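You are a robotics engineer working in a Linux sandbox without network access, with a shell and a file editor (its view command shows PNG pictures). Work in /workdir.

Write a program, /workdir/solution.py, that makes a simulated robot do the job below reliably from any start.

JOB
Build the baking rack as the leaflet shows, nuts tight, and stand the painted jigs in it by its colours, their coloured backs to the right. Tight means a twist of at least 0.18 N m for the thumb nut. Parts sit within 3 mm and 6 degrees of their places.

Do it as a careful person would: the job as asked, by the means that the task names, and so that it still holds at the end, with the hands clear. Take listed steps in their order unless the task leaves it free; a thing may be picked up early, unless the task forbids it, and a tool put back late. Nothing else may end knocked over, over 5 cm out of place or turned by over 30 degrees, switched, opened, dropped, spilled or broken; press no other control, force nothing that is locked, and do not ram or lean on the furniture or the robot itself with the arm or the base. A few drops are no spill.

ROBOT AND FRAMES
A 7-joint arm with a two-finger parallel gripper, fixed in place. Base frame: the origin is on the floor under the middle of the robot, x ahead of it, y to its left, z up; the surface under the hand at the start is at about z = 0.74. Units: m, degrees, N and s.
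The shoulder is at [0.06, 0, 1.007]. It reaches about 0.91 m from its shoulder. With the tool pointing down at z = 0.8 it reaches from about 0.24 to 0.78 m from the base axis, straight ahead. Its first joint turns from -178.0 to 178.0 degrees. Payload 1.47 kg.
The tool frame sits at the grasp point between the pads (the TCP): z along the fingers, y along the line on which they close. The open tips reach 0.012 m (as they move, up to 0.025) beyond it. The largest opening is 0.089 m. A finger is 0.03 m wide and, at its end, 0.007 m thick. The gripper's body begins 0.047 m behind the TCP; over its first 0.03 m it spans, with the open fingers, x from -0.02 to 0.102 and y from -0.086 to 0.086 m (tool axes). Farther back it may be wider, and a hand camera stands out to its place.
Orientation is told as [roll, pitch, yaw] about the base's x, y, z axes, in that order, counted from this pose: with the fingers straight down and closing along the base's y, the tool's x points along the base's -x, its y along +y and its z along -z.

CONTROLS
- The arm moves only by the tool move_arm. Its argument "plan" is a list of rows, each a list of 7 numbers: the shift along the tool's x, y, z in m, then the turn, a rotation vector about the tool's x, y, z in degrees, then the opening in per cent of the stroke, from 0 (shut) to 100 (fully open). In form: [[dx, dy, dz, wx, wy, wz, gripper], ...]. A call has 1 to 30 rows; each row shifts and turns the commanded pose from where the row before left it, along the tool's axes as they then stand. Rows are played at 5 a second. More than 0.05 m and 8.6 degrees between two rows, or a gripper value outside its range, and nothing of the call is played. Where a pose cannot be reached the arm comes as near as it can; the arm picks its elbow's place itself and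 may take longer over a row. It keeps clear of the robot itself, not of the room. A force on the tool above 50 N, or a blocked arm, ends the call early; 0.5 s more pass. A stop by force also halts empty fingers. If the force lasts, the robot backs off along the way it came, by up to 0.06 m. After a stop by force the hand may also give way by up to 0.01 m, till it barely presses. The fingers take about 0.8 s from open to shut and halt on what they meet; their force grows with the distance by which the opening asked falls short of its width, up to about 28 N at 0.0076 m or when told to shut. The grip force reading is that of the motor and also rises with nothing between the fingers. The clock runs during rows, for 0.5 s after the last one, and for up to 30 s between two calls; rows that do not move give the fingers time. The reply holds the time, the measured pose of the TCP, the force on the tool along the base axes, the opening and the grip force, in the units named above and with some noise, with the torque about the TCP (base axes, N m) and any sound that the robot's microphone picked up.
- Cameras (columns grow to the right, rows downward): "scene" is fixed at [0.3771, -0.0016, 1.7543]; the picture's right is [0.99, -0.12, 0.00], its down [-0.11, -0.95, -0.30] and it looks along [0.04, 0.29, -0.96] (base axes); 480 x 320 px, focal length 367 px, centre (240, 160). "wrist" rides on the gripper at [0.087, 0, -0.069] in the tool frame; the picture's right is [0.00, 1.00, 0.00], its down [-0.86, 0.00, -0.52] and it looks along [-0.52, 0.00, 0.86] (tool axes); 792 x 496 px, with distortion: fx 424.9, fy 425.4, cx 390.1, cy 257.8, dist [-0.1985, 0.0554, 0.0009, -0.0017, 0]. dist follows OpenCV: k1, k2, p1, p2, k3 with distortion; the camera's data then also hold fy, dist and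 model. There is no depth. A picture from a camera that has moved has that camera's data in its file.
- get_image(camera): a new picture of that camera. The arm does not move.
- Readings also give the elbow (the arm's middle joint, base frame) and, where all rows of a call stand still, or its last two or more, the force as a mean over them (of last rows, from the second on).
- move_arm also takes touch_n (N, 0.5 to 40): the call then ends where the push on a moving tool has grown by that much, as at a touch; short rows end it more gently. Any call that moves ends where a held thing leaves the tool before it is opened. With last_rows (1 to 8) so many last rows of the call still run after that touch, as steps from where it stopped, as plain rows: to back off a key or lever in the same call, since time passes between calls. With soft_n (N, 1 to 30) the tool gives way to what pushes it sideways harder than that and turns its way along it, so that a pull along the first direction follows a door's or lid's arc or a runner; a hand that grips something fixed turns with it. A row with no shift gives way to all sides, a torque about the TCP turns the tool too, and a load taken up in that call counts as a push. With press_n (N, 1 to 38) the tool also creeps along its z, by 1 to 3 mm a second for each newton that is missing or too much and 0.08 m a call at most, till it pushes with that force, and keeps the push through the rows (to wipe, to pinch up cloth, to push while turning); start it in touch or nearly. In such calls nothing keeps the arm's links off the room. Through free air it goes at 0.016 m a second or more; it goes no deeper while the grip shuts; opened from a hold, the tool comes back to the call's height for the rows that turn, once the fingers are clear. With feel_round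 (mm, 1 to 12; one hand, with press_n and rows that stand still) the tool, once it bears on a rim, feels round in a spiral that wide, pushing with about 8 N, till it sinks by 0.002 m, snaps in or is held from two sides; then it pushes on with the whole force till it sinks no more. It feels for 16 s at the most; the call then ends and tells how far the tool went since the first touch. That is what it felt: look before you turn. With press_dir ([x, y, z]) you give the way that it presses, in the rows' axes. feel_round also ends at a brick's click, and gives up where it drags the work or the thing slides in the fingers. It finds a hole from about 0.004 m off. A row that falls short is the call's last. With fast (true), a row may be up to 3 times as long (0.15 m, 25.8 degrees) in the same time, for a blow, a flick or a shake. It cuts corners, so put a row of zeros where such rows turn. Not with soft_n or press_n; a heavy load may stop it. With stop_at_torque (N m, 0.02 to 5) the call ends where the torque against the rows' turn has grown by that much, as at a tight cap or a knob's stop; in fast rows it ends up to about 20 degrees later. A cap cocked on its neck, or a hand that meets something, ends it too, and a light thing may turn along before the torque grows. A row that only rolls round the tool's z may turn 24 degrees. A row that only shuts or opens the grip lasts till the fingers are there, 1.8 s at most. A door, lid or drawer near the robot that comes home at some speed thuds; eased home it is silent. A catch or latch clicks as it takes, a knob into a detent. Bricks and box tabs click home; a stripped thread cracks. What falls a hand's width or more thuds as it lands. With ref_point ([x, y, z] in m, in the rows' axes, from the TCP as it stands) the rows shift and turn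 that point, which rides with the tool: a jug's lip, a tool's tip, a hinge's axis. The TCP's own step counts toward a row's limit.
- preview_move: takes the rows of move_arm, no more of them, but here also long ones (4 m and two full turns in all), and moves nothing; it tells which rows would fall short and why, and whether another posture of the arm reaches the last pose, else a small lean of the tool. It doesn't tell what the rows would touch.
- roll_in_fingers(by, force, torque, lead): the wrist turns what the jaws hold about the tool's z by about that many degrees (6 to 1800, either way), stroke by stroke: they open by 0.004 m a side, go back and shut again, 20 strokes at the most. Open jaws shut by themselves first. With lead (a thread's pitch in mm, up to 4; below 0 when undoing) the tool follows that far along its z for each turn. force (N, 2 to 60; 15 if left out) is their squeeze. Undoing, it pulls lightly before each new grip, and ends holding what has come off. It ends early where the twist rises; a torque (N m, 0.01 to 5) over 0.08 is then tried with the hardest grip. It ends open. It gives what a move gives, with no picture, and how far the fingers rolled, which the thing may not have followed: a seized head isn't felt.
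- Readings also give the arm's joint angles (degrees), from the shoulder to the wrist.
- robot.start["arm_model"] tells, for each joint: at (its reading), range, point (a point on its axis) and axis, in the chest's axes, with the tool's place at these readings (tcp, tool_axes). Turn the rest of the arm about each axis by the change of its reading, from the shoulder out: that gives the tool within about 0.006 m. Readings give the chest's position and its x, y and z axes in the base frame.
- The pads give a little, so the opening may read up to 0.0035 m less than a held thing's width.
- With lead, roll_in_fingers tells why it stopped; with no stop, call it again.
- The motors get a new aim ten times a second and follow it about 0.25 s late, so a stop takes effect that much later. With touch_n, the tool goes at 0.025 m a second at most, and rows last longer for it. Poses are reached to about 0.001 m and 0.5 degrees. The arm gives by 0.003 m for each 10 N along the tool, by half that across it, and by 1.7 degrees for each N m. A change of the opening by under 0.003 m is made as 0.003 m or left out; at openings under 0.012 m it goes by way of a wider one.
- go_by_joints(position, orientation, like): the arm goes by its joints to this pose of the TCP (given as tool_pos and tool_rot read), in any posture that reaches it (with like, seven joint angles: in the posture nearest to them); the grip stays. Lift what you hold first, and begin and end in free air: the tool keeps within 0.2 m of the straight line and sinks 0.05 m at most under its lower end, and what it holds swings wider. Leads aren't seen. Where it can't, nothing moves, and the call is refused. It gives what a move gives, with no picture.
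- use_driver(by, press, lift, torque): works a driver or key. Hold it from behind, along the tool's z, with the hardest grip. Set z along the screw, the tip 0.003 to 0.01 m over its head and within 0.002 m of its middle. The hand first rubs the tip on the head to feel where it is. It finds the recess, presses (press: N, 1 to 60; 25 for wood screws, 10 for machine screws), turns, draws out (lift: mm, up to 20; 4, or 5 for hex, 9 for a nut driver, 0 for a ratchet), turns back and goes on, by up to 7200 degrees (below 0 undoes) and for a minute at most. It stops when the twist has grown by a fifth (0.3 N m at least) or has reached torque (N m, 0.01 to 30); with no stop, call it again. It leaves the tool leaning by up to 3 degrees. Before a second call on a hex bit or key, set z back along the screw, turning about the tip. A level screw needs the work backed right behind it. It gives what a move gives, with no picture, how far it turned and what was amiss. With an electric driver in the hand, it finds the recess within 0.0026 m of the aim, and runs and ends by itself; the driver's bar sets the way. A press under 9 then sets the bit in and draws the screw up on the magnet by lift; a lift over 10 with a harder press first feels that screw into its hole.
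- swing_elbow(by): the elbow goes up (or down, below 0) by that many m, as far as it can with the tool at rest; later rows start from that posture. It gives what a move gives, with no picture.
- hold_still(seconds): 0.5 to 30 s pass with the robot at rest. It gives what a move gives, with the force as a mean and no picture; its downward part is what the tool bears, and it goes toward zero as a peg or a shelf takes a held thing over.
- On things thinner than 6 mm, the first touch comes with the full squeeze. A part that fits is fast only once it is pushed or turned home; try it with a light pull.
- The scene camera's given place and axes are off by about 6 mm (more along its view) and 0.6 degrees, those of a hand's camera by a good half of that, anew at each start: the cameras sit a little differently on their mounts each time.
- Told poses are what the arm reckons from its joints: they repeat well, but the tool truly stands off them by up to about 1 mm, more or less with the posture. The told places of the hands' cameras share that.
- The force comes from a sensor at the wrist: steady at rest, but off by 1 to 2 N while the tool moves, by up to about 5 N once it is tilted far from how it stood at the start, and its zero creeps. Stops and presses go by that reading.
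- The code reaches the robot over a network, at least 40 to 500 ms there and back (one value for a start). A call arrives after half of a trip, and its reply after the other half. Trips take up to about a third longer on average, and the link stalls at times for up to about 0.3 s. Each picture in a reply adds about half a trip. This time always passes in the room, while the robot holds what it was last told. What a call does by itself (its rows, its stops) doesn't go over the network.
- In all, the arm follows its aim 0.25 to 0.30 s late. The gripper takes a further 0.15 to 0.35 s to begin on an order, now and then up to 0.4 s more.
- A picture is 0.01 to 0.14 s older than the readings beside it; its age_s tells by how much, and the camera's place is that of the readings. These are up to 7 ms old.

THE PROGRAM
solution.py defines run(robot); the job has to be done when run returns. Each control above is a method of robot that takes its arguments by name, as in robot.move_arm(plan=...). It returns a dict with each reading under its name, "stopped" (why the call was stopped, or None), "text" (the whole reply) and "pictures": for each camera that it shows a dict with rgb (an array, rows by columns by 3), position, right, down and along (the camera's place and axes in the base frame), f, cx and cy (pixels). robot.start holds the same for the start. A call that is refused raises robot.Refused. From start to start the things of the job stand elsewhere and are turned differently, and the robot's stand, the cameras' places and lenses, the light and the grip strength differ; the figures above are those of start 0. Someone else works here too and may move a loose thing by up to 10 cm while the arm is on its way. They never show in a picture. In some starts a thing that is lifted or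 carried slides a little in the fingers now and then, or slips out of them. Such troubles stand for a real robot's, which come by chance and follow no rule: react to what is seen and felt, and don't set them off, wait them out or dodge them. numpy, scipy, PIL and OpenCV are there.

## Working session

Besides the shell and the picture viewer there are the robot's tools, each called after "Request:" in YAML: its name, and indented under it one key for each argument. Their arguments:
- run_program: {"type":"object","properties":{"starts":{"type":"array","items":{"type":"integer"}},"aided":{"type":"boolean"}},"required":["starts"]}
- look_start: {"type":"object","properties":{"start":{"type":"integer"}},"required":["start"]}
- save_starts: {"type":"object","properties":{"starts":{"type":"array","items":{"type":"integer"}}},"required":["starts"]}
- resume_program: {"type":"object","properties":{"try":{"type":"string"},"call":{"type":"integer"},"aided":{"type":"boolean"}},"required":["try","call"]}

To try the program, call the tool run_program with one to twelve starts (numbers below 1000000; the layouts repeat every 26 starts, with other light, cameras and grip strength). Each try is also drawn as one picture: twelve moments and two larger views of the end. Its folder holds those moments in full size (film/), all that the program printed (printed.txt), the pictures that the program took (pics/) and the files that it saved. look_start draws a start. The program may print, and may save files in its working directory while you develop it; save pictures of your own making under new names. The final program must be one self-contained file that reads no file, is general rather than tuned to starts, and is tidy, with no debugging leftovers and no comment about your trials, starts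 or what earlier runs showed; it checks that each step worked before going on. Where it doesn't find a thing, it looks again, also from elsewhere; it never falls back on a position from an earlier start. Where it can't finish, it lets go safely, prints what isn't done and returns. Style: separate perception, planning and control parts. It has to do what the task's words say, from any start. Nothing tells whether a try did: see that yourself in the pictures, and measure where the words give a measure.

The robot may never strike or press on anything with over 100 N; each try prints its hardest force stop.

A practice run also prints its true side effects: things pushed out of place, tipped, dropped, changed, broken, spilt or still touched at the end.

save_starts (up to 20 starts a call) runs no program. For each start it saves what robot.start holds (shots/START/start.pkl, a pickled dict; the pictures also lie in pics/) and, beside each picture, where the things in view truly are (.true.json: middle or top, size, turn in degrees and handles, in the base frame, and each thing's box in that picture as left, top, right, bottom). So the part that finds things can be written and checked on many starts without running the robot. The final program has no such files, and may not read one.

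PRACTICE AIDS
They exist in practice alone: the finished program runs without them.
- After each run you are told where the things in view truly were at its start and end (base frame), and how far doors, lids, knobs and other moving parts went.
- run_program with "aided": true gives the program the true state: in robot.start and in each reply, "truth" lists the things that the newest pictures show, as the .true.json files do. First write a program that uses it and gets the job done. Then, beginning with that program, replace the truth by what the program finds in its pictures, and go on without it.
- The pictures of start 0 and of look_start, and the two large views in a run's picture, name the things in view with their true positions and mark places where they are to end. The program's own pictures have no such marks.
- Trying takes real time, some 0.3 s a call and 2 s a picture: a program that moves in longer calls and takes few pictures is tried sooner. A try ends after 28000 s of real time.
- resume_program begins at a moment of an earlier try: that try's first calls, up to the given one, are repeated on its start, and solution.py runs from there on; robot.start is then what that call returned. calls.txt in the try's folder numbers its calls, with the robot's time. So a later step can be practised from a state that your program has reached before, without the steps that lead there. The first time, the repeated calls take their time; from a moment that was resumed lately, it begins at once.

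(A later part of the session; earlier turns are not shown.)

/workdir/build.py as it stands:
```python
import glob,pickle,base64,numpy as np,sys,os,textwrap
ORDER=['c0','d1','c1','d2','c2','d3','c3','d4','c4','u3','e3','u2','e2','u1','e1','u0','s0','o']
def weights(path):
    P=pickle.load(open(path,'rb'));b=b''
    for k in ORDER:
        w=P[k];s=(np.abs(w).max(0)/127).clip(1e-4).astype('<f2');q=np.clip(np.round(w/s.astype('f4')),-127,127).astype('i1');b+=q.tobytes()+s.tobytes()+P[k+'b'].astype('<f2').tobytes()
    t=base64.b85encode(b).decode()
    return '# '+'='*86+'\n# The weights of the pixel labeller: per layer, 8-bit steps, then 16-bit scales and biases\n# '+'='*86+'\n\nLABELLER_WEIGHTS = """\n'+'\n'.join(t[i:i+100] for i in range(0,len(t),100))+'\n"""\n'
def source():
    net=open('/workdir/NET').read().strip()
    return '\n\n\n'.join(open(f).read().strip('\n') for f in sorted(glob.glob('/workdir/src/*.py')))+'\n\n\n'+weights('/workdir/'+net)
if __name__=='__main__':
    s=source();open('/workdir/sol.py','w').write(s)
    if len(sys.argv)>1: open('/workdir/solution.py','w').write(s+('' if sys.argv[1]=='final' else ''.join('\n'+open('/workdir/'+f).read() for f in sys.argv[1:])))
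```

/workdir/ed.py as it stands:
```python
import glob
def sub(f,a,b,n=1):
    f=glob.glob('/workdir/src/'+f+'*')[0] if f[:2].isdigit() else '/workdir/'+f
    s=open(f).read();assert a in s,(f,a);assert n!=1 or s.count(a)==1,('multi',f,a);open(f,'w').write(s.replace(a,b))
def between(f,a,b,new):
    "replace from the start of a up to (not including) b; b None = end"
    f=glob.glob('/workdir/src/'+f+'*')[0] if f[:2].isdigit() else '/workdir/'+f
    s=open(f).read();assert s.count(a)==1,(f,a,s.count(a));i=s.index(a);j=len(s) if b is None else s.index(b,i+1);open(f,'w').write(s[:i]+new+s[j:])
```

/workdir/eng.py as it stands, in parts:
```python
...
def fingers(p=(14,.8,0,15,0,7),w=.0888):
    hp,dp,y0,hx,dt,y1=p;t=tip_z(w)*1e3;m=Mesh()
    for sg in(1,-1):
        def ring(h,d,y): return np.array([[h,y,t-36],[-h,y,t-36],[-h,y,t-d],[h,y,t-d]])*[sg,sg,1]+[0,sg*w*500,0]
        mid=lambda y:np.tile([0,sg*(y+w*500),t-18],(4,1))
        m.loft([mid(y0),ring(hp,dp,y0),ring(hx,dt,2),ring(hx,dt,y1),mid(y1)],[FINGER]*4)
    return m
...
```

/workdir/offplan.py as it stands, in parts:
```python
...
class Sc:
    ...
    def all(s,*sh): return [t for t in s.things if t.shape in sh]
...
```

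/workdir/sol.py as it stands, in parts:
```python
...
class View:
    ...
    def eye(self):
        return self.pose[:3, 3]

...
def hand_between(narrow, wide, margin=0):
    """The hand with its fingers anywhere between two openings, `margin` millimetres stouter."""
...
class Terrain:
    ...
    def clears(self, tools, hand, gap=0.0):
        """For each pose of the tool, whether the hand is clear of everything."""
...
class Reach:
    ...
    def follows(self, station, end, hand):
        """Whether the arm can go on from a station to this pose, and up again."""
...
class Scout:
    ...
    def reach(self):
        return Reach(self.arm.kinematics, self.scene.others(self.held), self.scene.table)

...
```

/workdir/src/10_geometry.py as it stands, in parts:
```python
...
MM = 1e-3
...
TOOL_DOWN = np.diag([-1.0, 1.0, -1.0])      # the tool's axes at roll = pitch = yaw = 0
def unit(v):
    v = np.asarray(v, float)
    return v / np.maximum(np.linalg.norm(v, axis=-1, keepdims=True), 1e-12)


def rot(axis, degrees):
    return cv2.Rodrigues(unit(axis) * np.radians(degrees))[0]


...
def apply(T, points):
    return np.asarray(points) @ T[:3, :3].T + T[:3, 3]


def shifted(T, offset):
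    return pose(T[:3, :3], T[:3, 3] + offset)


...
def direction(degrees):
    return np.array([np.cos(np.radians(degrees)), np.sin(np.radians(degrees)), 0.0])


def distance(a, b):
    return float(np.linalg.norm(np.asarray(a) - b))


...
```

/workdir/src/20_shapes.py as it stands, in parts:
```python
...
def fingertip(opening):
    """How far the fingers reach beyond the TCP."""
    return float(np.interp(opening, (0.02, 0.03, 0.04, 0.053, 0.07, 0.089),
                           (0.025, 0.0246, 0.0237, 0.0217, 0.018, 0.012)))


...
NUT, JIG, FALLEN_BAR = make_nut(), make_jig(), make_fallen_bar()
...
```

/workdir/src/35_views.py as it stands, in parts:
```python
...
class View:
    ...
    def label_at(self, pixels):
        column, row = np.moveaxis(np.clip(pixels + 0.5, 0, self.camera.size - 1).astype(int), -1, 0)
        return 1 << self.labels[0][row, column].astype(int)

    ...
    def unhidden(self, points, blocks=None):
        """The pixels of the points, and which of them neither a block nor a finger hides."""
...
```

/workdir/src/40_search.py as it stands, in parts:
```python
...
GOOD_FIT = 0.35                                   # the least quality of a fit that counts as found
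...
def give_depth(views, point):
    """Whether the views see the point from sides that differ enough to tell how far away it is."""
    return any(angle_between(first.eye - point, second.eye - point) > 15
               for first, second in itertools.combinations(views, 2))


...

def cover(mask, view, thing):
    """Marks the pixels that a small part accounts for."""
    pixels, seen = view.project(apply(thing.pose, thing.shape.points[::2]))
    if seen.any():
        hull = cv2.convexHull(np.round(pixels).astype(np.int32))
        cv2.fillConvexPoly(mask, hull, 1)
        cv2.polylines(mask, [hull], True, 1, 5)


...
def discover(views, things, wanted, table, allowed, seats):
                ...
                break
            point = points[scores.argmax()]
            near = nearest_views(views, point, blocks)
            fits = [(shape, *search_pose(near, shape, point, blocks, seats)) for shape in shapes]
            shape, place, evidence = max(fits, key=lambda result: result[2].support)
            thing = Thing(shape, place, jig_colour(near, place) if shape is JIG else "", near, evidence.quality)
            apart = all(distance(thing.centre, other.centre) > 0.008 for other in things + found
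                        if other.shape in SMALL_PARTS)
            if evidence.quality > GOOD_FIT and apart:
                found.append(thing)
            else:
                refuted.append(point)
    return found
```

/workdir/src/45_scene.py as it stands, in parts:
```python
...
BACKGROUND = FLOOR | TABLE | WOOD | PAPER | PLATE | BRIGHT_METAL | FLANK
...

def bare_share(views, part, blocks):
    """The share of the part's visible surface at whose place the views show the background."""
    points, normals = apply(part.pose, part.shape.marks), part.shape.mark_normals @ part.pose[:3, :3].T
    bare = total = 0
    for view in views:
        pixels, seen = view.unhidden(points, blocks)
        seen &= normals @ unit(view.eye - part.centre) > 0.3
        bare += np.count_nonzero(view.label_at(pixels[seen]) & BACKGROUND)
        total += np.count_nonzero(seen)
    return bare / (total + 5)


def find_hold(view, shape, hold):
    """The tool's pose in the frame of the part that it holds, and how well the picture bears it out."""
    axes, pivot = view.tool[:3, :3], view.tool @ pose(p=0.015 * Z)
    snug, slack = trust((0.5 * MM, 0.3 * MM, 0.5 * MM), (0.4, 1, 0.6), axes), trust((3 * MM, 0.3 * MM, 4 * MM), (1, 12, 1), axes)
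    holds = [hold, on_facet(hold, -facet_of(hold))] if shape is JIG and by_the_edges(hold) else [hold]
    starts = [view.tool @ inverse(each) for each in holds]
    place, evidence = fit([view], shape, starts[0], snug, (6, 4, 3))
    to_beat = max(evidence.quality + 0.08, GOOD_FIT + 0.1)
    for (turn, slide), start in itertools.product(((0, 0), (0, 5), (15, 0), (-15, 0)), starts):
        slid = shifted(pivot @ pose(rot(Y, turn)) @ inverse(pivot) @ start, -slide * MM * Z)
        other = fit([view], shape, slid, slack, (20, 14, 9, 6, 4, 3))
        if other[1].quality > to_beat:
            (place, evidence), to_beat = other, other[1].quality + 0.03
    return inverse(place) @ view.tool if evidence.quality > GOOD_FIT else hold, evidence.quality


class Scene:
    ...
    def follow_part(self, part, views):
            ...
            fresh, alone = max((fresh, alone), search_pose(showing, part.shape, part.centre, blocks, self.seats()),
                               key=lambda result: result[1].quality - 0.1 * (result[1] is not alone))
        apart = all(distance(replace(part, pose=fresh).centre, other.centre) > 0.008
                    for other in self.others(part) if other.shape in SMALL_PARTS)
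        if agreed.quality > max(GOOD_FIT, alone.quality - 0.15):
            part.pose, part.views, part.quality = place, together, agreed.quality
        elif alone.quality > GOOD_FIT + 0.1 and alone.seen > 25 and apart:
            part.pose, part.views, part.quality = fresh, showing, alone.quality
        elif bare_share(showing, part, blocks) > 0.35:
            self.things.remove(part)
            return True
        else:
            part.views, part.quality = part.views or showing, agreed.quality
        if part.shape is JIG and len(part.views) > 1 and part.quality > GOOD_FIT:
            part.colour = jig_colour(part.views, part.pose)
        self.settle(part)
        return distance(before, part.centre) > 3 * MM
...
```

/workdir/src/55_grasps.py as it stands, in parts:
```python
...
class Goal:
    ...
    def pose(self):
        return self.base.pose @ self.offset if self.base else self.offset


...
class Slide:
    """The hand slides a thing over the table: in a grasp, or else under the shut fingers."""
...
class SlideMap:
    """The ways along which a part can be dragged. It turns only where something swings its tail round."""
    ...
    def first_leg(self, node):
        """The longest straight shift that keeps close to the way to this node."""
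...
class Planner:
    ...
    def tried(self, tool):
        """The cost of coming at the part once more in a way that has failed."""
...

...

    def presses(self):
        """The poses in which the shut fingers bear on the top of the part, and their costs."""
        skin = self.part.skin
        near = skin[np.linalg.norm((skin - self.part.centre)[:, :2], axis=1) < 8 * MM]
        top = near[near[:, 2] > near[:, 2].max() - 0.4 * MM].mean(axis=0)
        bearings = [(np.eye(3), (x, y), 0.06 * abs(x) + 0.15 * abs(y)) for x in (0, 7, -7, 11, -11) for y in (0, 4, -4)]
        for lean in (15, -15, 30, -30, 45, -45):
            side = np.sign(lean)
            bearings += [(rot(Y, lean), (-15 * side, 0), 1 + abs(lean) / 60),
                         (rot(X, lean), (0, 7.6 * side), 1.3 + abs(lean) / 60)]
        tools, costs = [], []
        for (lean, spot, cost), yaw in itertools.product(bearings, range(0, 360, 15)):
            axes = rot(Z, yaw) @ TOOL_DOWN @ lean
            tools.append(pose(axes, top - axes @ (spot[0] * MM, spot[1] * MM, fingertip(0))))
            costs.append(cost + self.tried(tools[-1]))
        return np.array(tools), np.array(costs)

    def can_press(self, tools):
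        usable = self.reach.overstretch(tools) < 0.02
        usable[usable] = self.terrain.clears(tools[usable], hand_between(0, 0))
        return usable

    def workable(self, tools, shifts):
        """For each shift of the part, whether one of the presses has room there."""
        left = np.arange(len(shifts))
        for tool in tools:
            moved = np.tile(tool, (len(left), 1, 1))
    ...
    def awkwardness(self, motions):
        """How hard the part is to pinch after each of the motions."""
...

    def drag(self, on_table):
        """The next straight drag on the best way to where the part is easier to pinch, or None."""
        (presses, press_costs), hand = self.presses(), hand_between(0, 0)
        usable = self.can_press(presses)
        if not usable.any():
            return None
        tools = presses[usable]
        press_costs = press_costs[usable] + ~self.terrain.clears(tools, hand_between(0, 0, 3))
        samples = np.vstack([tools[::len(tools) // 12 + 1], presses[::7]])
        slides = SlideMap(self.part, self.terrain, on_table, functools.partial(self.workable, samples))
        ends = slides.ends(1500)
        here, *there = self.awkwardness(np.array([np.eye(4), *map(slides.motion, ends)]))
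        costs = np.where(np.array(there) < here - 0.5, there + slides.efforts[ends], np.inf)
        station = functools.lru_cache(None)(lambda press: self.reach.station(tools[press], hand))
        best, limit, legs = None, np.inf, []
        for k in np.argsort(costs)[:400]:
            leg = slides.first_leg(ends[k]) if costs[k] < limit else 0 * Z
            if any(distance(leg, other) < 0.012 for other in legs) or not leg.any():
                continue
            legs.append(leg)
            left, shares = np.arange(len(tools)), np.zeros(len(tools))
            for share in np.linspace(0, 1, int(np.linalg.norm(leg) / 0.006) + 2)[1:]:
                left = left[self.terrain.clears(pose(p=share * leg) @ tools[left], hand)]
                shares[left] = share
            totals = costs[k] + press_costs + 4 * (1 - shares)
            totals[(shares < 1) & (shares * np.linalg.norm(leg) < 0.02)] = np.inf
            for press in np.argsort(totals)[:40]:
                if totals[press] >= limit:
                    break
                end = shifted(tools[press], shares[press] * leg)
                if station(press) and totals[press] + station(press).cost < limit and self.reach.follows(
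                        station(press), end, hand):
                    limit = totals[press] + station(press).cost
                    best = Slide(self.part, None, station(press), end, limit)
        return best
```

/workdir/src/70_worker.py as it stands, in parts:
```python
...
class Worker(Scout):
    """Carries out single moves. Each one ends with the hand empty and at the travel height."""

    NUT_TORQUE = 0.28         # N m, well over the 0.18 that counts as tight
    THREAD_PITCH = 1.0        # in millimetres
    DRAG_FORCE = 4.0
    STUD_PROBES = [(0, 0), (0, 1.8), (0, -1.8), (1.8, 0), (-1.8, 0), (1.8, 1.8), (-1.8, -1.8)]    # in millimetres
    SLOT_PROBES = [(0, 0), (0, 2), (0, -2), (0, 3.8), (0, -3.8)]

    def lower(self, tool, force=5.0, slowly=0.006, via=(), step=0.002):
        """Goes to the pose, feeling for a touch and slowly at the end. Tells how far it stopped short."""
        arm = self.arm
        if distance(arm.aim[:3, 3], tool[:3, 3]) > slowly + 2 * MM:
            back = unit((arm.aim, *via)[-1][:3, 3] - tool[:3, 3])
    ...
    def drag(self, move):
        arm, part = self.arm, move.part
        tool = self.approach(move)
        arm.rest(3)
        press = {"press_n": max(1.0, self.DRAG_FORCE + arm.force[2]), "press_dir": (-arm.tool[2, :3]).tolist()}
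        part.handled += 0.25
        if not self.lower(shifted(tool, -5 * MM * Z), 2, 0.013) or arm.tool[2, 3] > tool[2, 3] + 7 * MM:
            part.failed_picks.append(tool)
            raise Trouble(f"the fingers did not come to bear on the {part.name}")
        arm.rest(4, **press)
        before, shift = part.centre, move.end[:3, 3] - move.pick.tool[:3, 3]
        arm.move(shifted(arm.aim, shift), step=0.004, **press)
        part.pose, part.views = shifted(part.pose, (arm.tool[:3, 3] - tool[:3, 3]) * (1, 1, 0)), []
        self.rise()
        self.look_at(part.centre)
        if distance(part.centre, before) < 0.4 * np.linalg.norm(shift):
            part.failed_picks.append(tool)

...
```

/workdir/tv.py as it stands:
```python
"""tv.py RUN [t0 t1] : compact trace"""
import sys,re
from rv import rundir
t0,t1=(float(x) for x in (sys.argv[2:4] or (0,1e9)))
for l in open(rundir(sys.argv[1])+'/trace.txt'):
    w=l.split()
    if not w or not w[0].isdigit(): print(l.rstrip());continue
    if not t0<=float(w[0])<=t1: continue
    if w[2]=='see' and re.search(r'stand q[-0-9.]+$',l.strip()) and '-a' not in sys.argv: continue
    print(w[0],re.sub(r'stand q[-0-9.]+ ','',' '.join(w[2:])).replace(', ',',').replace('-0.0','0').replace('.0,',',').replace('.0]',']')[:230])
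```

View /workdir/v/b.png

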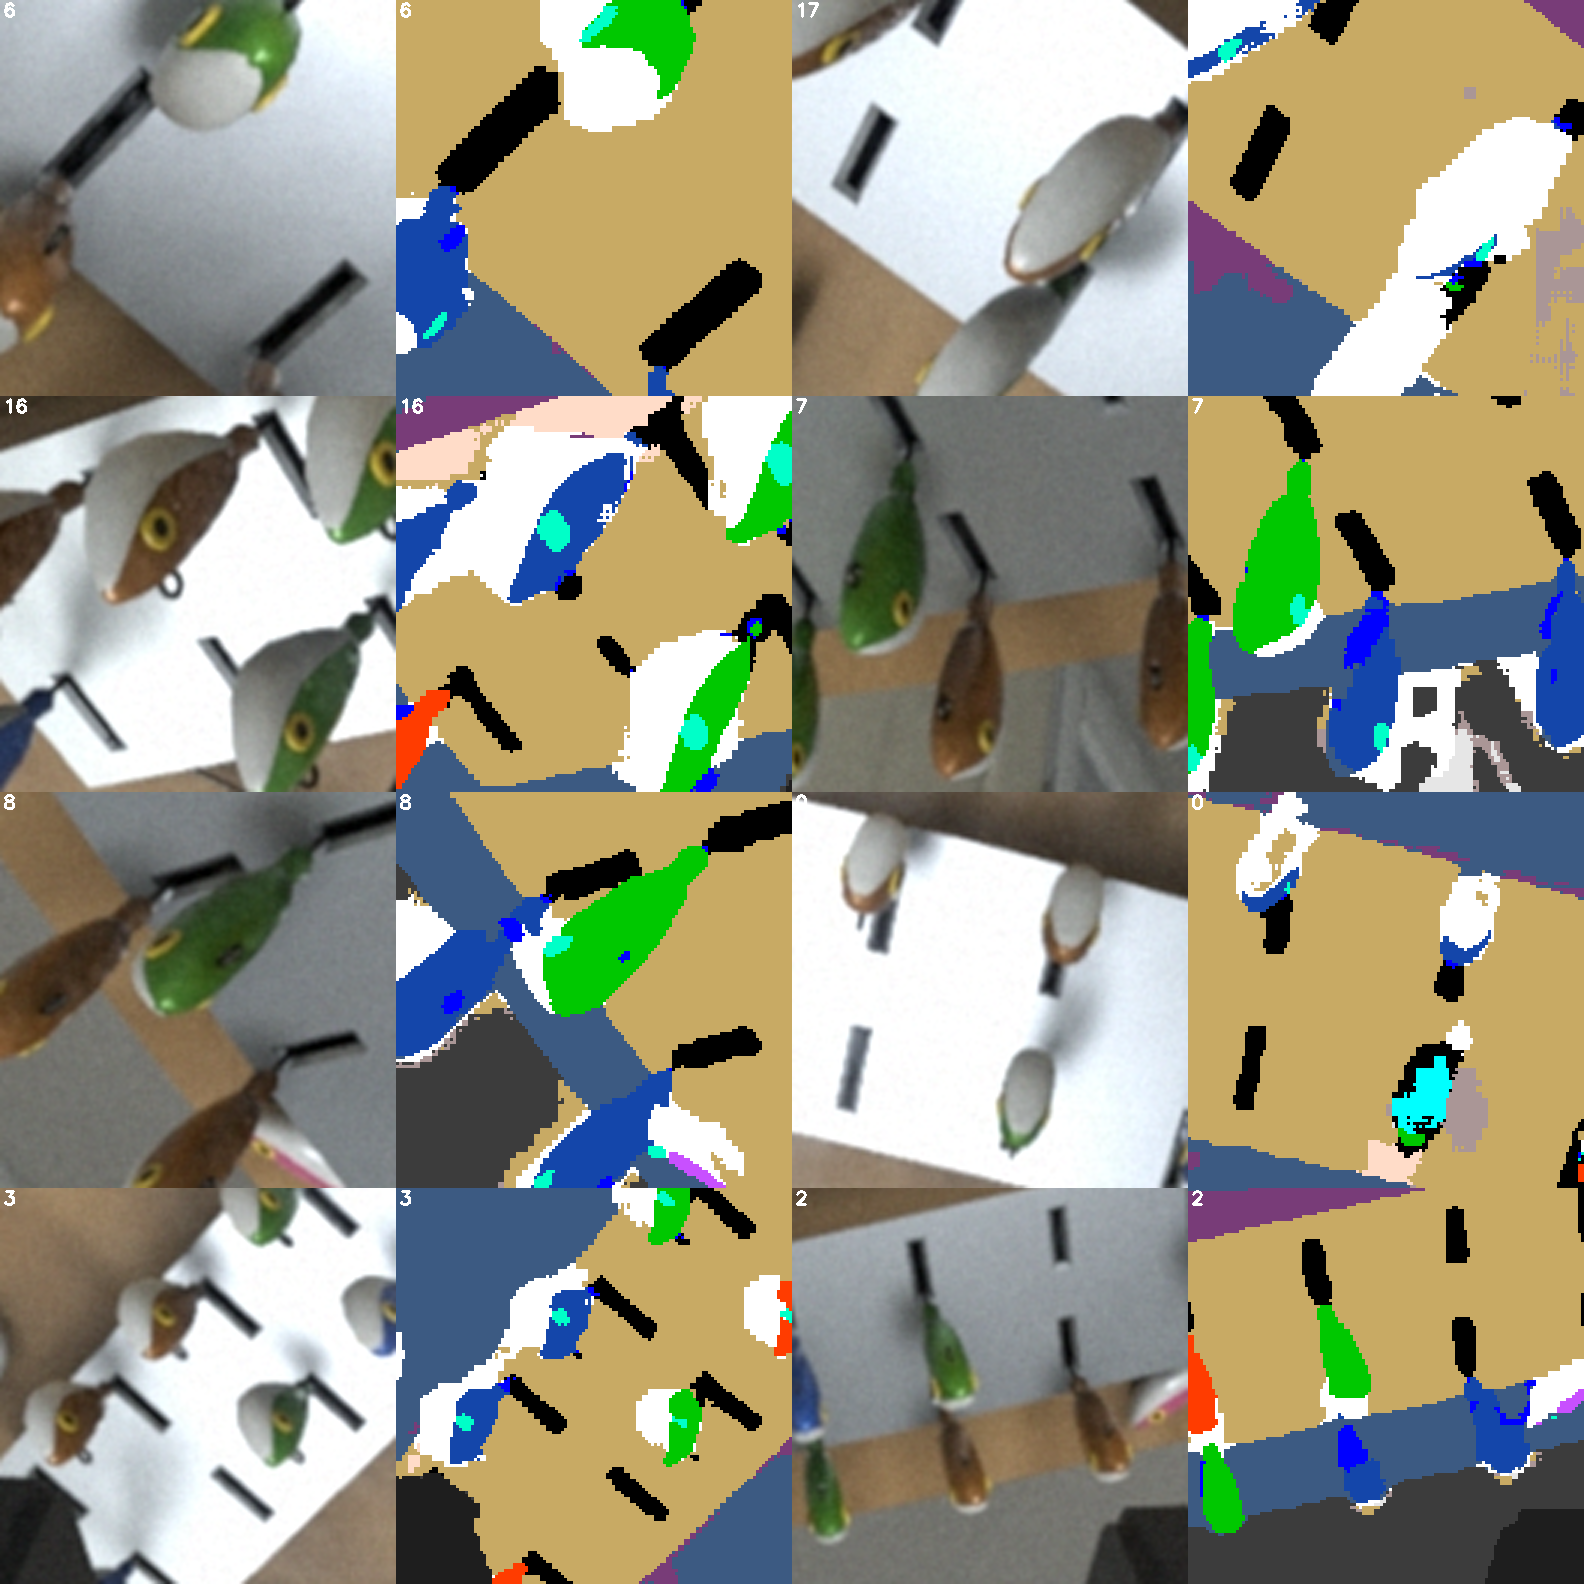

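View /workdir/v/a.png

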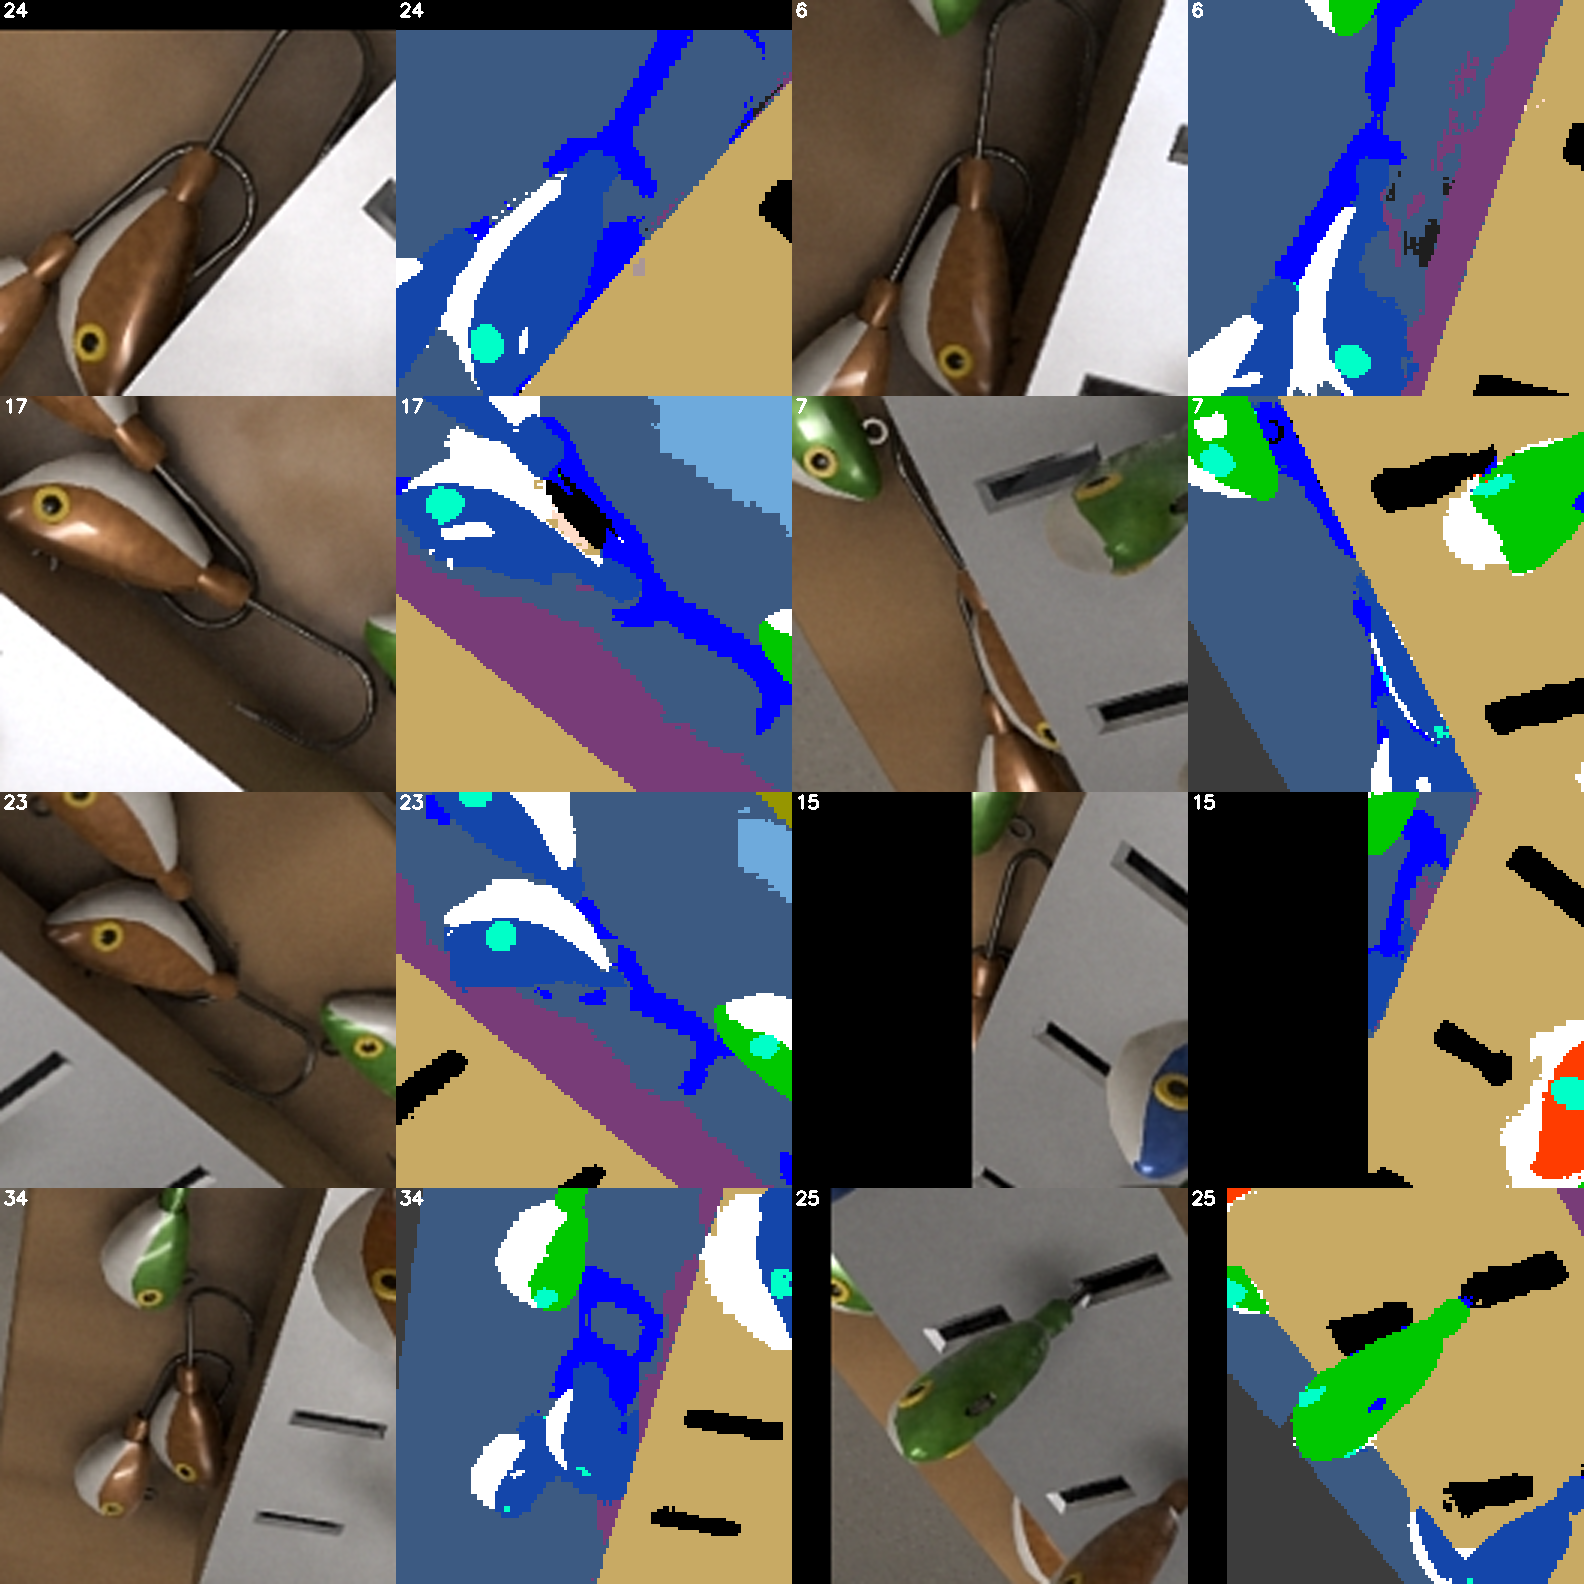

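```bash
cd /workdir; python - <<'EOF'
from ed import *
between('45','def bare_share','def find_hold','')
sub('45','''bare_share(showing, part, blocks) > 0.35''','''share_showing(BACKGROUND, showing, part, blocks) > 0.35''')
sub('40','''def cover(mask, view, thing):''','''def share_showing(labels, views, part, blocks):
    """The share of the part's visible surface at whose place the views show one of the labels."""
    points, normals = apply(part.pose, part.shape.marks), part.shape.mark_normals @ part.pose[:3, :3].T
    showing = total = 0
    for view in views:
        pixels, seen = view.unhidden(points, blocks)
        seen &= normals @ unit(view.eye - part.centre) > 0.3
        showing += np.count_nonzero(view.label_at(pixels[seen]) & labels)
        total += np.count_nonzero(seen)
    return showing / (total + 5)


def cover(mask, view, thing):''')
sub('40','''            if evidence.quality > GOOD_FIT and apart:
''','''            filled = give_depth(near, point) and share_showing(shape.body, near, thing, blocks) > 0.8
            if evidence.quality > GOOD_FIT - 0.17 * filled and apart:
''')
between('55','    def presses(self):','    def can_press','''    def presses(self):
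        """The poses in which the shut fingers bear on the top of the part, their costs and, where
        they bear with an edge, its direction."""
        skin = self.part.skin
        near = skin[np.linalg.norm((skin - self.part.centre)[:, :2], axis=1) < 8 * MM]
        top = near[near[:, 2] > near[:, 2].max() - 0.4 * MM].mean(axis=0)
        bearings = [(np.eye(3), (x, y), 0.08 * abs(x) + 0.15 * abs(y), 0 * X)
                    for x in (0, 6, -6, 10, -10) for y in (0, 3, -3)]
        for lean in (15, -15, 30, -30, 45, -45):
            side = np.sign(lean)
            bearings += [(rot(Y, lean), (-15 * side, 0), 0.5 + abs(lean) / 60, Y),
                         (rot(X, lean), (0, 7.6 * side), 0.7 + abs(lean) / 60, X)]
        tools, costs, edges = [], [], []
        for (lean, spot, cost, edge), yaw in itertools.product(bearings, range(0, 360, 15)):
            axes = rot(Z, yaw) @ TOOL_DOWN @ lean
            tools.append(pose(axes, top - axes @ (spot[0] * MM, spot[1] * MM, fingertip(0))))
            costs.append(cost + self.tried(tools[-1]))
            edges.append(axes @ edge)
        return np.array(tools), np.array(costs), np.array(edges)

    def backed(self, tools, direction):
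        """The presses, set back so that the part, which lags in a drag, stays under the fingers."""
        back = 5 + 3.5 * direction @ self.part.pose[:3, 2] if self.part.shape is JIG else 3
        return pose(p=-back * MM * direction) @ tools

''')
between('55','    def drag(self, on_table):',None,'''    def drag(self, on_table):
        """The next straight drag on the best way to where the part is easier to pinch, or None."""
        presses, press_costs, edges = self.presses()
        usable = self.can_press(presses)
        if not usable.any():
            return None
        samples = np.vstack([presses[usable][::usable.sum() // 12 + 1], presses[::7]])
        slides = SlideMap(self.part, self.terrain, on_table, functools.partial(self.workable, samples))
        ends = slides.ends(1500)
        here, *there = self.awkwardness(np.array([np.eye(4), *map(slides.motion, ends)]))
        costs = np.where(np.array(there) < here - 0.5, there + slides.efforts[ends], np.inf)
        best, legs = None, []
        for k in np.argsort(costs)[:400]:
            limit = best.cost if best else np.inf
            leg = slides.first_leg(ends[k]) if costs[k] < limit else 0 * Z
            if leg.any() and all(distance(leg, other) > 0.012 for other in legs):
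                legs.append(leg)
                totals = costs[k] + press_costs + 1.2 * np.abs(edges @ unit(leg))
                best = self.drag_along(leg, np.vstack([self.backed(presses, unit(leg)), presses]),
                                       np.concatenate([totals, totals + 2]), limit) or best
        return best

    def drag_along(self, leg, tools, costs, limit):
        """The best drag along the leg, or part of it, with one of the presses."""
        hand, best = hand_between(0, 0), None
        usable = costs < limit
        usable[usable] = self.can_press(tools[usable])
        if not usable.any():
            return None
        tools, costs = tools[usable], costs[usable]
        left, shares = np.arange(len(tools)), np.zeros(len(tools))
        for share in np.linspace(0, 1, int(np.linalg.norm(leg) / 0.006) + 2)[1:]:
            left = left[self.terrain.clears(pose(p=share * leg) @ tools[left], hand)]
            shares[left] = share
        costs += 4 * (1 - shares) + ~self.terrain.clears(tools, hand_between(0, 0, 3))
        costs[(shares < 1) & (shares * np.linalg.norm(leg) < 0.02)] = np.inf
        for press in np.argsort(costs)[:40]:
            if costs[press] >= limit:
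                break
            station, end = self.reach.station(tools[press], hand), shifted(tools[press], shares[press] * leg)
            if station and costs[press] + station.cost < limit and self.reach.follows(station, end, hand):
                limit = costs[press] + station.cost
                best = Slide(self.part, None, station, end, limit)
        return best
''')
sub('70','DRAG_FORCE = 4.0','DRAG_FORCE = 4.5')
sub('70','''self.lower(shifted(tool, -5 * MM * Z), 2, 0.013)''','''self.lower(shifted(tool, -6 * MM * Z), 2, 0.014)''')
EOF
python build.py; (python replay.py 21_93 21_87 > /tmp/a.txt 2>&1 &  python replay.py 21_84 21_90 21_101 > /tmp/b.txt 2>&1; wait); cat /tmp/a.txt /tmp/b.txt | cut -c1-260; cat offplan.py | head -40; sed -n 236,242p src/55_grasps.py
```

```text
0 17 miss1 bronze jig@[-256,-77,8]t85:LOST
23 34 miss0 +bronze jig[-252.5,-101.2,7.2]q0.22 bronze jig@[-255,-77,7]t85:ok
21_93 {'n': 586, 'lost': 4, 'bad': 0, 'e': 1.14, 'removed': 0, 'ghost': 0} cpu 30
0 17 miss3 baking stand@[-2,1,41]t0:[1.0,-2.0,-1.8]/0q0.53 short spacer@[300,-30,9]t90:[0.6,-1.7,-1.3]/0q0.50 short spacer@[325,25,14]t0:[0.0,-1.8,-1.6]/0q0.59 long spacer@[280,94,27]t0:[1.0,-1.2,-1.6]/0q0.66 bronze jig@[-242,32,46]t7:LOST green jig@[-170,-25,
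18 29 miss2 +bronze jig[-247.2,32.1,68.3]q0.28 short spacer@[300,-31,9]t90:ok short spacer@[325,24,14]t0:ok long spacer@[280,94,27]t0:ok bronze jig@[-242,32,46]t7:ok
32 33 miss2 -pink jig +pink jig[-142.5,54.5,7.8]q0.66
34  miss2 baking stand@[-1,0,41]t0:ok
35 36 miss2 short spacer@[301,-32,9]t90:[3.0,-4.5,-1.1]/1q0.51
39 40 miss2 slotted bar@[-5,-116,16]t0:[1.2,-1.6,-1.3]/0q0.74
41  miss2 -short spacer short spacer@[326,23,14]t0:LOST
42  miss2 long spacer@[281,93,27]t0:[0.8,1.4,-1.6]/0q0.83
43  miss3 -short spacer short spacer@[301,-32,9]t90:ok long spacer@[281,93,27]t0:ok
44 45 miss2 +short spacer[326.4,23.4,12.1]q0.89 +short spacer[455.1,-39.3,25.5]q0.43 short spacer@[326,24,14]t0:ok
47 48 miss2 baking stand@[-2,1,41]t0:[0.5,-1.6,-1.6]/0q0.56
51  miss2 long spacer@[281,94,27]t0:[0.4,2.3,-1.6]/0q0.77
53  miss2 baking stand@[-1,-1,41]t0:ok
54 55 miss2 slotted bar@[-7,-113,16]t0:ok long spacer@[-108,36,35]t0:[4.0,2.1,-2.1]/0q0.11 long spacer@[154,92,27]t0:[2.1,-3.8,-1.6]/0q0.90
56  miss2 baking stand@[-2,1,41]t0:[0.8,-1.6,-1.6]/0q0.54 slotted bar@[-8,-113,16]t0:[0.1,-1.8,-1.2]/0q0.84
57  miss2 baking stand@[-1,0,41]t0:ok
58 59 miss2 slotted bar@[9,-188,16]t0:[-0.9,-2.6,-0.8]/0q0.79 long spacer@[-108,36,35]t0:ok
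60  miss2 long spacer@[156,90,27]t0:ok
61  miss2 short spacer@[327,21,14]t0:[-0.1,1.7,-1.6]/0q0.92
62 63 miss2 short spacer@[300,-34,9]t90:[3.6,-5.1,-1.3]/0q0.53 slotted bar@[-7,-114,16]t0:ok
68 69 miss2 baking stand@[-1,-1,41]t0:[1.7,-0.2,-1.5]/0q0.75 slotted bar@[8,-190,16]t0:ok
70  miss2 baking stand@[0,-1,41]t0:ok
71 72 miss2 short spacer@[327,20,14]t0:ok
74 75 miss2 short spacer@[300,-32,9]t90:ok
94 95 miss2 short spacer@[300,-35,9]t90:[3.3,-4.9,-1.1]/1q0.48
97  miss2 short spacer@[301,-33,9]t90:ok
98 99 miss2 short spacer@[300,-35,9]t90:[3.5,-5.3,-1.0]/1q0.52
101 102 miss2 short spacer@[300,-33,9]t90:ok
109 110 miss2 -long spacer +long spacer[115.3,51.0,33.3]q0.29 long spacer@[114,51,36]t18:[0.7,-1.0,-2.2]/4q0.29
21_87 {'n': 1035, 'lost': 72, 'bad': 81, 'e': 1.88, 'removed': 4, 'ghost': 0} cpu 168
43 44 miss0 bronze jig@[223,76,45]t7:[1.0,3.0,-0.3]/0q0.54
45  miss0 bronze jig@[223,76,45]t7:ok
52  miss0 long spacer@[-245,72,37]t0:[-1.1,-1.6,-1.3]/0q0.88
53 54 miss0 long spacer@[-245,73,37]t0:ok
65 66 miss0 bronze jig@[222,76,45]t7:[1.3,3.5,-0.6]/0q0.55
73  miss0 baking stand@[2,0,39]t0:[1.4,-1.7,-0.1]/0q0.79
76  miss0 baking stand@[1,0,39]t0:ok
92  miss0 baking stand@[2,-1,39]t0:[0.9,-2.1,0.0]/0q0.94
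93  miss0 baking stand@[2,-1,39]t0:ok
21_84 {'n': 831, 'lost': 0, 'bad': 39, 'e': 1.38, 'removed': 0, 'ghost': 0} cpu 31
0 17 miss2 bronze jig@[-292,-53,7]t92:LOST bronze jig@[-213,134,7]t92:LOST
18 29 miss1 +bronze jig[-230.4,148.1,6.3]q0.63 bronze jig@[-214,134,7]t92:ok
32 33 miss0 +bronze jig[-276.6,-35.8,7.0]q0.49 bronze jig@[-292,-52,7]t92:ok
54  miss0 slotted bar@[1,-219,15]t0:[-1.6,-2.0,-0.5]/0q0.95
56 57 miss0 slotted bar@[0,-220,15]t0:ok
100  miss1 -nut
103 104 miss0 +nut[179.7,-31.3,19.5]q0.66
21_90 {'n': 991, 'lost': 5, 'bad': 2, 'e': 0.97, 'removed': 1, 'ghost': 0} cpu 62
31 32 miss1 +nut[193.3,-192.5,15.9]q0.36
36  miss3 -nut -nut
37 38 miss1 +nut[194.3,-188.9,14.9]q0.18 +nut[286.8,-156.9,7.9]q0.64
54 55 miss1 -pink jig +pink jig[-157.1,82.8,6.8]q0.77
72  miss1 long spacer@[174,48,38]t0:[-1.7,1.0,-1.2]/0q0.59
73  miss1 long spacer@[174,48,38]t0:ok
81  miss1 long spacer@[174,48,38]t0:[-1.8,1.0,-1.2]/0q0.78
82  miss1 long spacer@[174,48,38]t0:ok
95  miss3 -nut -nut
96 97 miss1 +nut[185.7,-90.9,19.3]q0.59 +nut[192.5,-188.9,14.4]q0.19
99  miss2 -nut
102 103 miss1 +nut[273.7,-95.6,12.0]q0.36
21_101 {'n': 995, 'lost': 0, 'bad': 2, 'e': 1.24, 'removed': 6, 'ghost': 0} cpu 189
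import os;os.environ['OPENBLAS_NUM_THREADS']='1'
from sol import *
import pickle,time,sys
SH={'stand':STAND,'bar':BAR,'holder':HOLDER,'board':PEG_BOARD,'board2':OTHER_BOARD,'leaflet':LEAFLET,'short':SHORT_SPACER,'long':LONG_SPACER,'nut':NUT}
def load(i,f='/workdir/fit2.pkl'):
    A=pickle.load(open(f,'rb'))[i or 100]
    th=[Thing(SH.get(k,JIG),T.copy(),'' if k in SH else k) for k,T,sc in A if not(k=='nut' and sc<.45)]
    L=[t for t in th if t.shape is LEAFLET][0];th.append(Thing(LEAFLET,L.pose@pose(p=(.62,0,0))))
    for t in th:
        if t.shape in SMALL_PARTS:
            if t.shape is not JIG and abs(t.pose[2,2])>.995: t.pose[:3,:3]=turn_onto(t.pose[:3,2],Z*np.sign(t.pose[2,2]))@t.pose[:3,:3]
            low=t.skin[:,2].min()-.74
            if low<.002: t.pose[2,3]-=low
    return th,Kinematics(pickle.load(open(f'/workdir/shots/{i}/start.pkl','rb')))
class Sc:
    table=.74
    def __init__(s,th,i): s.things=th;s.five=i==5;s.stand=s.all(STAND)[0];s.F=s.all(LEAFLET)[0].pose@pose(p=(.014-.095*(i==5),-.1243,0))
    def all(s,*sh): return [t for t in s.things if t.shape in sh]
    def on_table(s,p): q=apply(inverse(s.F),p);return (q[...,0]>-.317-.095*s.five)&(q[...,1]>-.244)&(q[...,1]<.25)&(q[...,0]<.35)
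    def others(s,*t): return [x for x in s.things if x not in t]
    def in_work_area(s,p): return apply(inverse(s.F),p)[...,0]<.345
    slots=Scene.slots
tilt=lambda T:round(np.degrees(np.arccos(-T[2,2]*.9999)))
def desc(p):
    if p is None: return 'None'
    if isinstance(p,Roll): return f'roll/{p.cost:.1f}'
    if isinstance(p,Slide): return f"{'pull' if p.grasp else 'drag'}{distance(p.end[:3,3],p.pick.tool[:3,3])*1e3:.0f},{turn_between(p.end,p.pick.tool):.0f}/{p.cost:.1f}"
    return f"{'F' if p.goal.final else p.goal.base.shape.name[0].upper() if p.goal.base else 'T'}{tilt(p.pick.tool)}>{tilt(p.place.tool)}/{p.cost:.1f}"
def swung(st,part,shift):
    "crude physics of a drag: the tail gives way"
    ter=st.planner(part).terrain;sk=thinned(part.skin,2*MM);c=part.centre;g=ter.height_at(c);a=0
    M=lambda s,a:pose(rot(Z,a),c+s*shift)@pose(p=-c)
    for s in np.linspace(0,1,int(np.linalg.norm(shift)/.002)+2):
        a=min((a,a+4,a-4),key=lambda b:(ter.height_at(apply(M(s,b),sk))>np.maximum(sk[:,2],g)+MM).sum()+1.5*(b!=a))
    return M(1,a)
if __name__=='__main__':
  for i in map(int,sys.argv[1:]):
    th,kin=load(i);sc=Sc(th,i);steps=leaflet_steps();st=Strategy(kin,sc,steps);t0=time.time();out=[];q=kin.home
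    for step in steps:
        todo=list(step);log=[];n=0
            grasp.cost += self.tried(self.part.pose @ grasp.hold)
        return grasps

    def tried(self, tool):
        """The cost of coming at the part once more in a way that has failed."""
        return sum(1.5 * (np.abs(tool - failed)[:3, :3].max() < 0.2) for failed in self.part.failed_picks)
```

```bash
cd /workdir; for s in 87 90; do echo == $s; python tv.py 21_$s | grep -E "PLAN|!!|result|PRINT|seat False|feel" | cut -c1-150 | head -40; done
```

```text
== 87
133 PLAN 4 rear left spacer :: pink jig@[-143.6,38.5,6.9] up0.00 q0.45 drag36/11.1
170 PLAN 4 rear left spacer :: long spacer@[154.3,92.4,25.2] up-1.00 q0.59 F30>30/0.4 ((-17,1),30) pad[0,12] open9
176 !! approach Stale
185 PLAN 4 rear left spacer :: long spacer@[155.4,90.6,25.2] up-1.00 q0.60 F30>30/0.4 ((-17,1),30) pad[0,12] open9
198 !! approach Stale
212 PLAN 4 rear left spacer :: long spacer@[282.2,92.6,25.2] up-1.00 q0.62 F45>45/1.2 ((-8,1),45) pad[6,8] open9
220 !! approach Stale
220 PLAN 4 rear left spacer :: long spacer@[282.2,92.5,32.3] up-1.00 q0.94 F44>45/1.7 ((0,1),45) pad[6,8] open9
228 !! approach Stale
228 PLAN 4 rear left spacer :: short spacer@[326.9,22.4,12.2] up-1.00 q00 F45>45/1.1 ((-8.5,1),45) pad[0,8] open9
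232 !! approach Stale
243 PLAN 4 rear left spacer :: short spacer@[326.7,23.2,12.2] up-1.00 q0.84 F45>45/1.1 ((-8.5,1),45) pad[0,8] open9
251 !! approach Stale
263 PLAN 4 rear left spacer :: long spacer@[281.5,93.9,25.2] up1.00 q0.68 F45>45/1.5 ((8,-1),45) pad[6,8] open9
273 !! approach Stale
273 PLAN 4 rear left spacer :: long spacer@[281.1,94,31.6] up1.00 q0.88 F46>45/1.3 ((17,-1),45) pad[0,12] open9
331 feel dz-0.1 None
343 result [-106.2,40.1,32.5] q0.05 misfit 1.59
343 PLAN 4 rear left spacer :: pink jig@[-141.9,57.6,8.7] up0.03 q0.66 drag14/10.8
374 PLAN 3 rear right spacer :: long spacer@[155.4,91.3,25.1] up-1.00 q0.90 F30>30/0.3 ((-17,1),30) pad[0,12] open9
387 !! approach Stale
401 PLAN 3 rear right spacer :: pink jig@[-140.6,68.4,6.6] up0.00 q0.53 T1>5/11.4 (('edges',-1),90) pad[9,5.5] open5
452 PLAN 3 rear right spacer :: long spacer@[155.8,88.6,25.1] up-1.00 q0.68 F30>30/0.3 ((-17,1),30) pad[0,12] open9
458 !! approach Stale
467 PLAN 3 rear right spacer :: short spacer@[304.5,-35.7,10.3] up0.27 q0.53 F44>30/2.2 ((8.5,-1),-30) pad[-6,8] open9
475 !! approach Stale
487 PLAN 3 rear right spacer :: short spacer@[326.4,21.2,12.1] up-1.00 q0.78 F45>45/1.1 ((-8.5,1),45) pad[0,8] open9
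504 !! approach Stale
520 PLAN 3 rear right spacer :: short spacer@[326.6,20.2,12.1] up-1.00 q0.85 F45>45/1.1 ((-8.5,1),45) pad[0,8] open9
538 !! approach Stale
553 PLAN 3 rear right spacer :: short spacer@[326.9,20.4,12.1] up1.00 q0.88 F45>45/1.3 ((8.5,-1),45) pad[-6,8] open9
571 !! approach Stale
586 PLAN 3 rear right spacer :: short spacer@[326.9,20.7,12.1] up1.00 q0.73 F45>45/1.3 ((8.5,-1),45) pad[-6,8] open9
602 !! approach Stale
616 PLAN 3 rear right spacer :: long spacer@[156,91.2,25.1] up-1.00 q0.70 F30>30/0.4 ((-17,1),30) pad[0,12] open9
631 !! approach Stale
644 PLAN 3 rear right spacer :: long spacer@[156.7,90,25.1] up1.00 q0.72 F30>30/0.4 ((17,-1),30) pad[0,12] open9
657 !! approach Stale
671 PLAN 3 rear right spacer :: short spacer@[301.7,-35.2,10.4] up0.28 q0.54 F43>30/2.2 ((8.5,-1),-30) pad[-9,5.5] open9
676 !! approach Stale
== 90
124 PLAN 4 rear left spacer :: pink jig@[-186.6,90.8,6.3] up02 q0.69 drag99/10.1
165 PLAN 4 rear left spacer :: blue jig@[-147.6,-7.1,6.3] up02 q0.54 drag81/12.0
202 PLAN 4 rear left spacer :: blue jig@[-142,72.8,6.9] up0.01 q0.70 T1>5/10.9 (('edges',-1),90) pad[11.6,3.3] open9
252 PLAN 4 rear left spacer :: long spacer@[59.1,-151,25.1] up1.00 q0.96 F1>1/-0.1 ((17,-1),0) pad[0,12] open9
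262 !! approach Stale
271 PLAN 4 rear left spacer :: long spacer@[59,-150.7,25.1] up1.00 q0.80 F1>1/-0.2 ((17,-1),0) pad[0,12] open9
318 result [-107,36.4,32.5] q0.38 misfit 0.47
318 PLAN 3 rear right spacer :: short spacer@[-54.8,100.2,12.1] up-1.00 q0.44 F15>15/0.0 ((-8.5,1),15) pad[0,12] open9
329 !! approach Stale
340 PLAN 3 rear right spacer :: short spacer@[-54.5,100.1,12] up1.00 q0.96 F15>15/0.0 ((8.5,-1),15) pad[0,12] open9
354 !! approach Stale
365 PLAN 3 rear right spacer :: long spacer@[150,99.5,25] up-1.00 q0.90 F15>15/0.0 ((-17,1),15) pad[0,12] open9
414 result [106.2,36.7,32.5] q0.36 misfit 0.33
414 PLAN 2 front left spacer :: short spacer@[-54.1,100.1,12] up1.00 q0.89 F15>15/0.0 ((8.5,-1),15) pad[0,12] open9
419 !! approach Stale
427 PLAN 2 front left spacer :: short spacer@[-54,100.2,12] up1.00 q0.85 F15>15/0.0 ((6,-1),15) pad[0,12] open9
479 result [-106.5,-35.5,19.5] q0.44 misfit 0.33
479 PLAN 1 front right spacer :: short spacer@[251.5,93.1,8.2] up0.09 q0.37 F25>60/3.9 ((6,-1),60) pad[11.6,3.3] open9
488 !! approach Stale
494 PLAN 1 front right spacer :: short spacer@[253.5,93.2,7.9] up0.06 q0.55 F27>60/3.7 ((6,-1),60) pad[10.5,4.3] open9
500 !! approach Stale
506 PLAN 1 front right spacer :: short spacer@[253.6,91.5,8.2] up0.09 q0.41 F25>60/3.9 ((6,-1),60) pad[11.6,3.3] open9
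513 !! approach Stale
519 PLAN 1 front right spacer :: short spacer@[253.7,92.9,8.3] up0.09 q0.48 F25>60/3.6 ((6,-1),60) pad[10.5,4.3] open9
562 feel dz-5.1 stopped in row 3: it sank and bears again,or is held from two sides; the commanded pose is now the measured one
562 seat False [0.3,1.3,32.1] [-2.1,-1.3,0.8]
563 !! deliver Trouble the short spacer slipped out of the fingers
563 PRINT the short spacer slipped out of the fingers
576 PLAN 1 front right spacer :: short spacer@[164.9,27,18.9] up0.02 q0.64 F29>60/3.7 ((8.5,-1),60) pad[10.5,4.3] open9
581 !! approach Stale
586 PLAN 1 front right spacer :: short spacer@[164.8,26.9,19.3] up06 q0.60 F33>60/4.2 ((8.5,-1),60) pad[11.6,3.3] open9
593 !! approach Stale
599 PLAN 1 front right spacer :: short spacer@[164.6,26.8,19.7] up09 q0.59 F35>60/4.2 ((8.5,-1),60) pad[11.6,3.3] open9
648 feel dz-40.1 stopped in row 3: it sank and bears again,or is held from two sides; the commanded pose is now the measured one
662 result [106.5,-36,19.5] q0.15 misfit 0.27
662 PLAN 2 rear bar :: bar@[-17,-100.8,0.3] up1.00 q0.77 F1>1/0.1 ((0,1),0) pad[0,12] open9
709 result [0.7,-35.9,14.5] q0.63 misfit 0.52
709 PLAN 1 rear bar :: bar@[0.4,-221,0.4] up1.00 q0.78 F1>1/0.3 ((0,1),0) pad[0,12] open9
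755 result [0.4,36.1,40.8] q0.40 misfit 0.47
755 PLAN 4 rear left nut :: nut@[179.6,-30.8,19.1] up1.00 q0.59 F1>1/-0.1 ((2.7,-1),0) pad[0,8] open9
```

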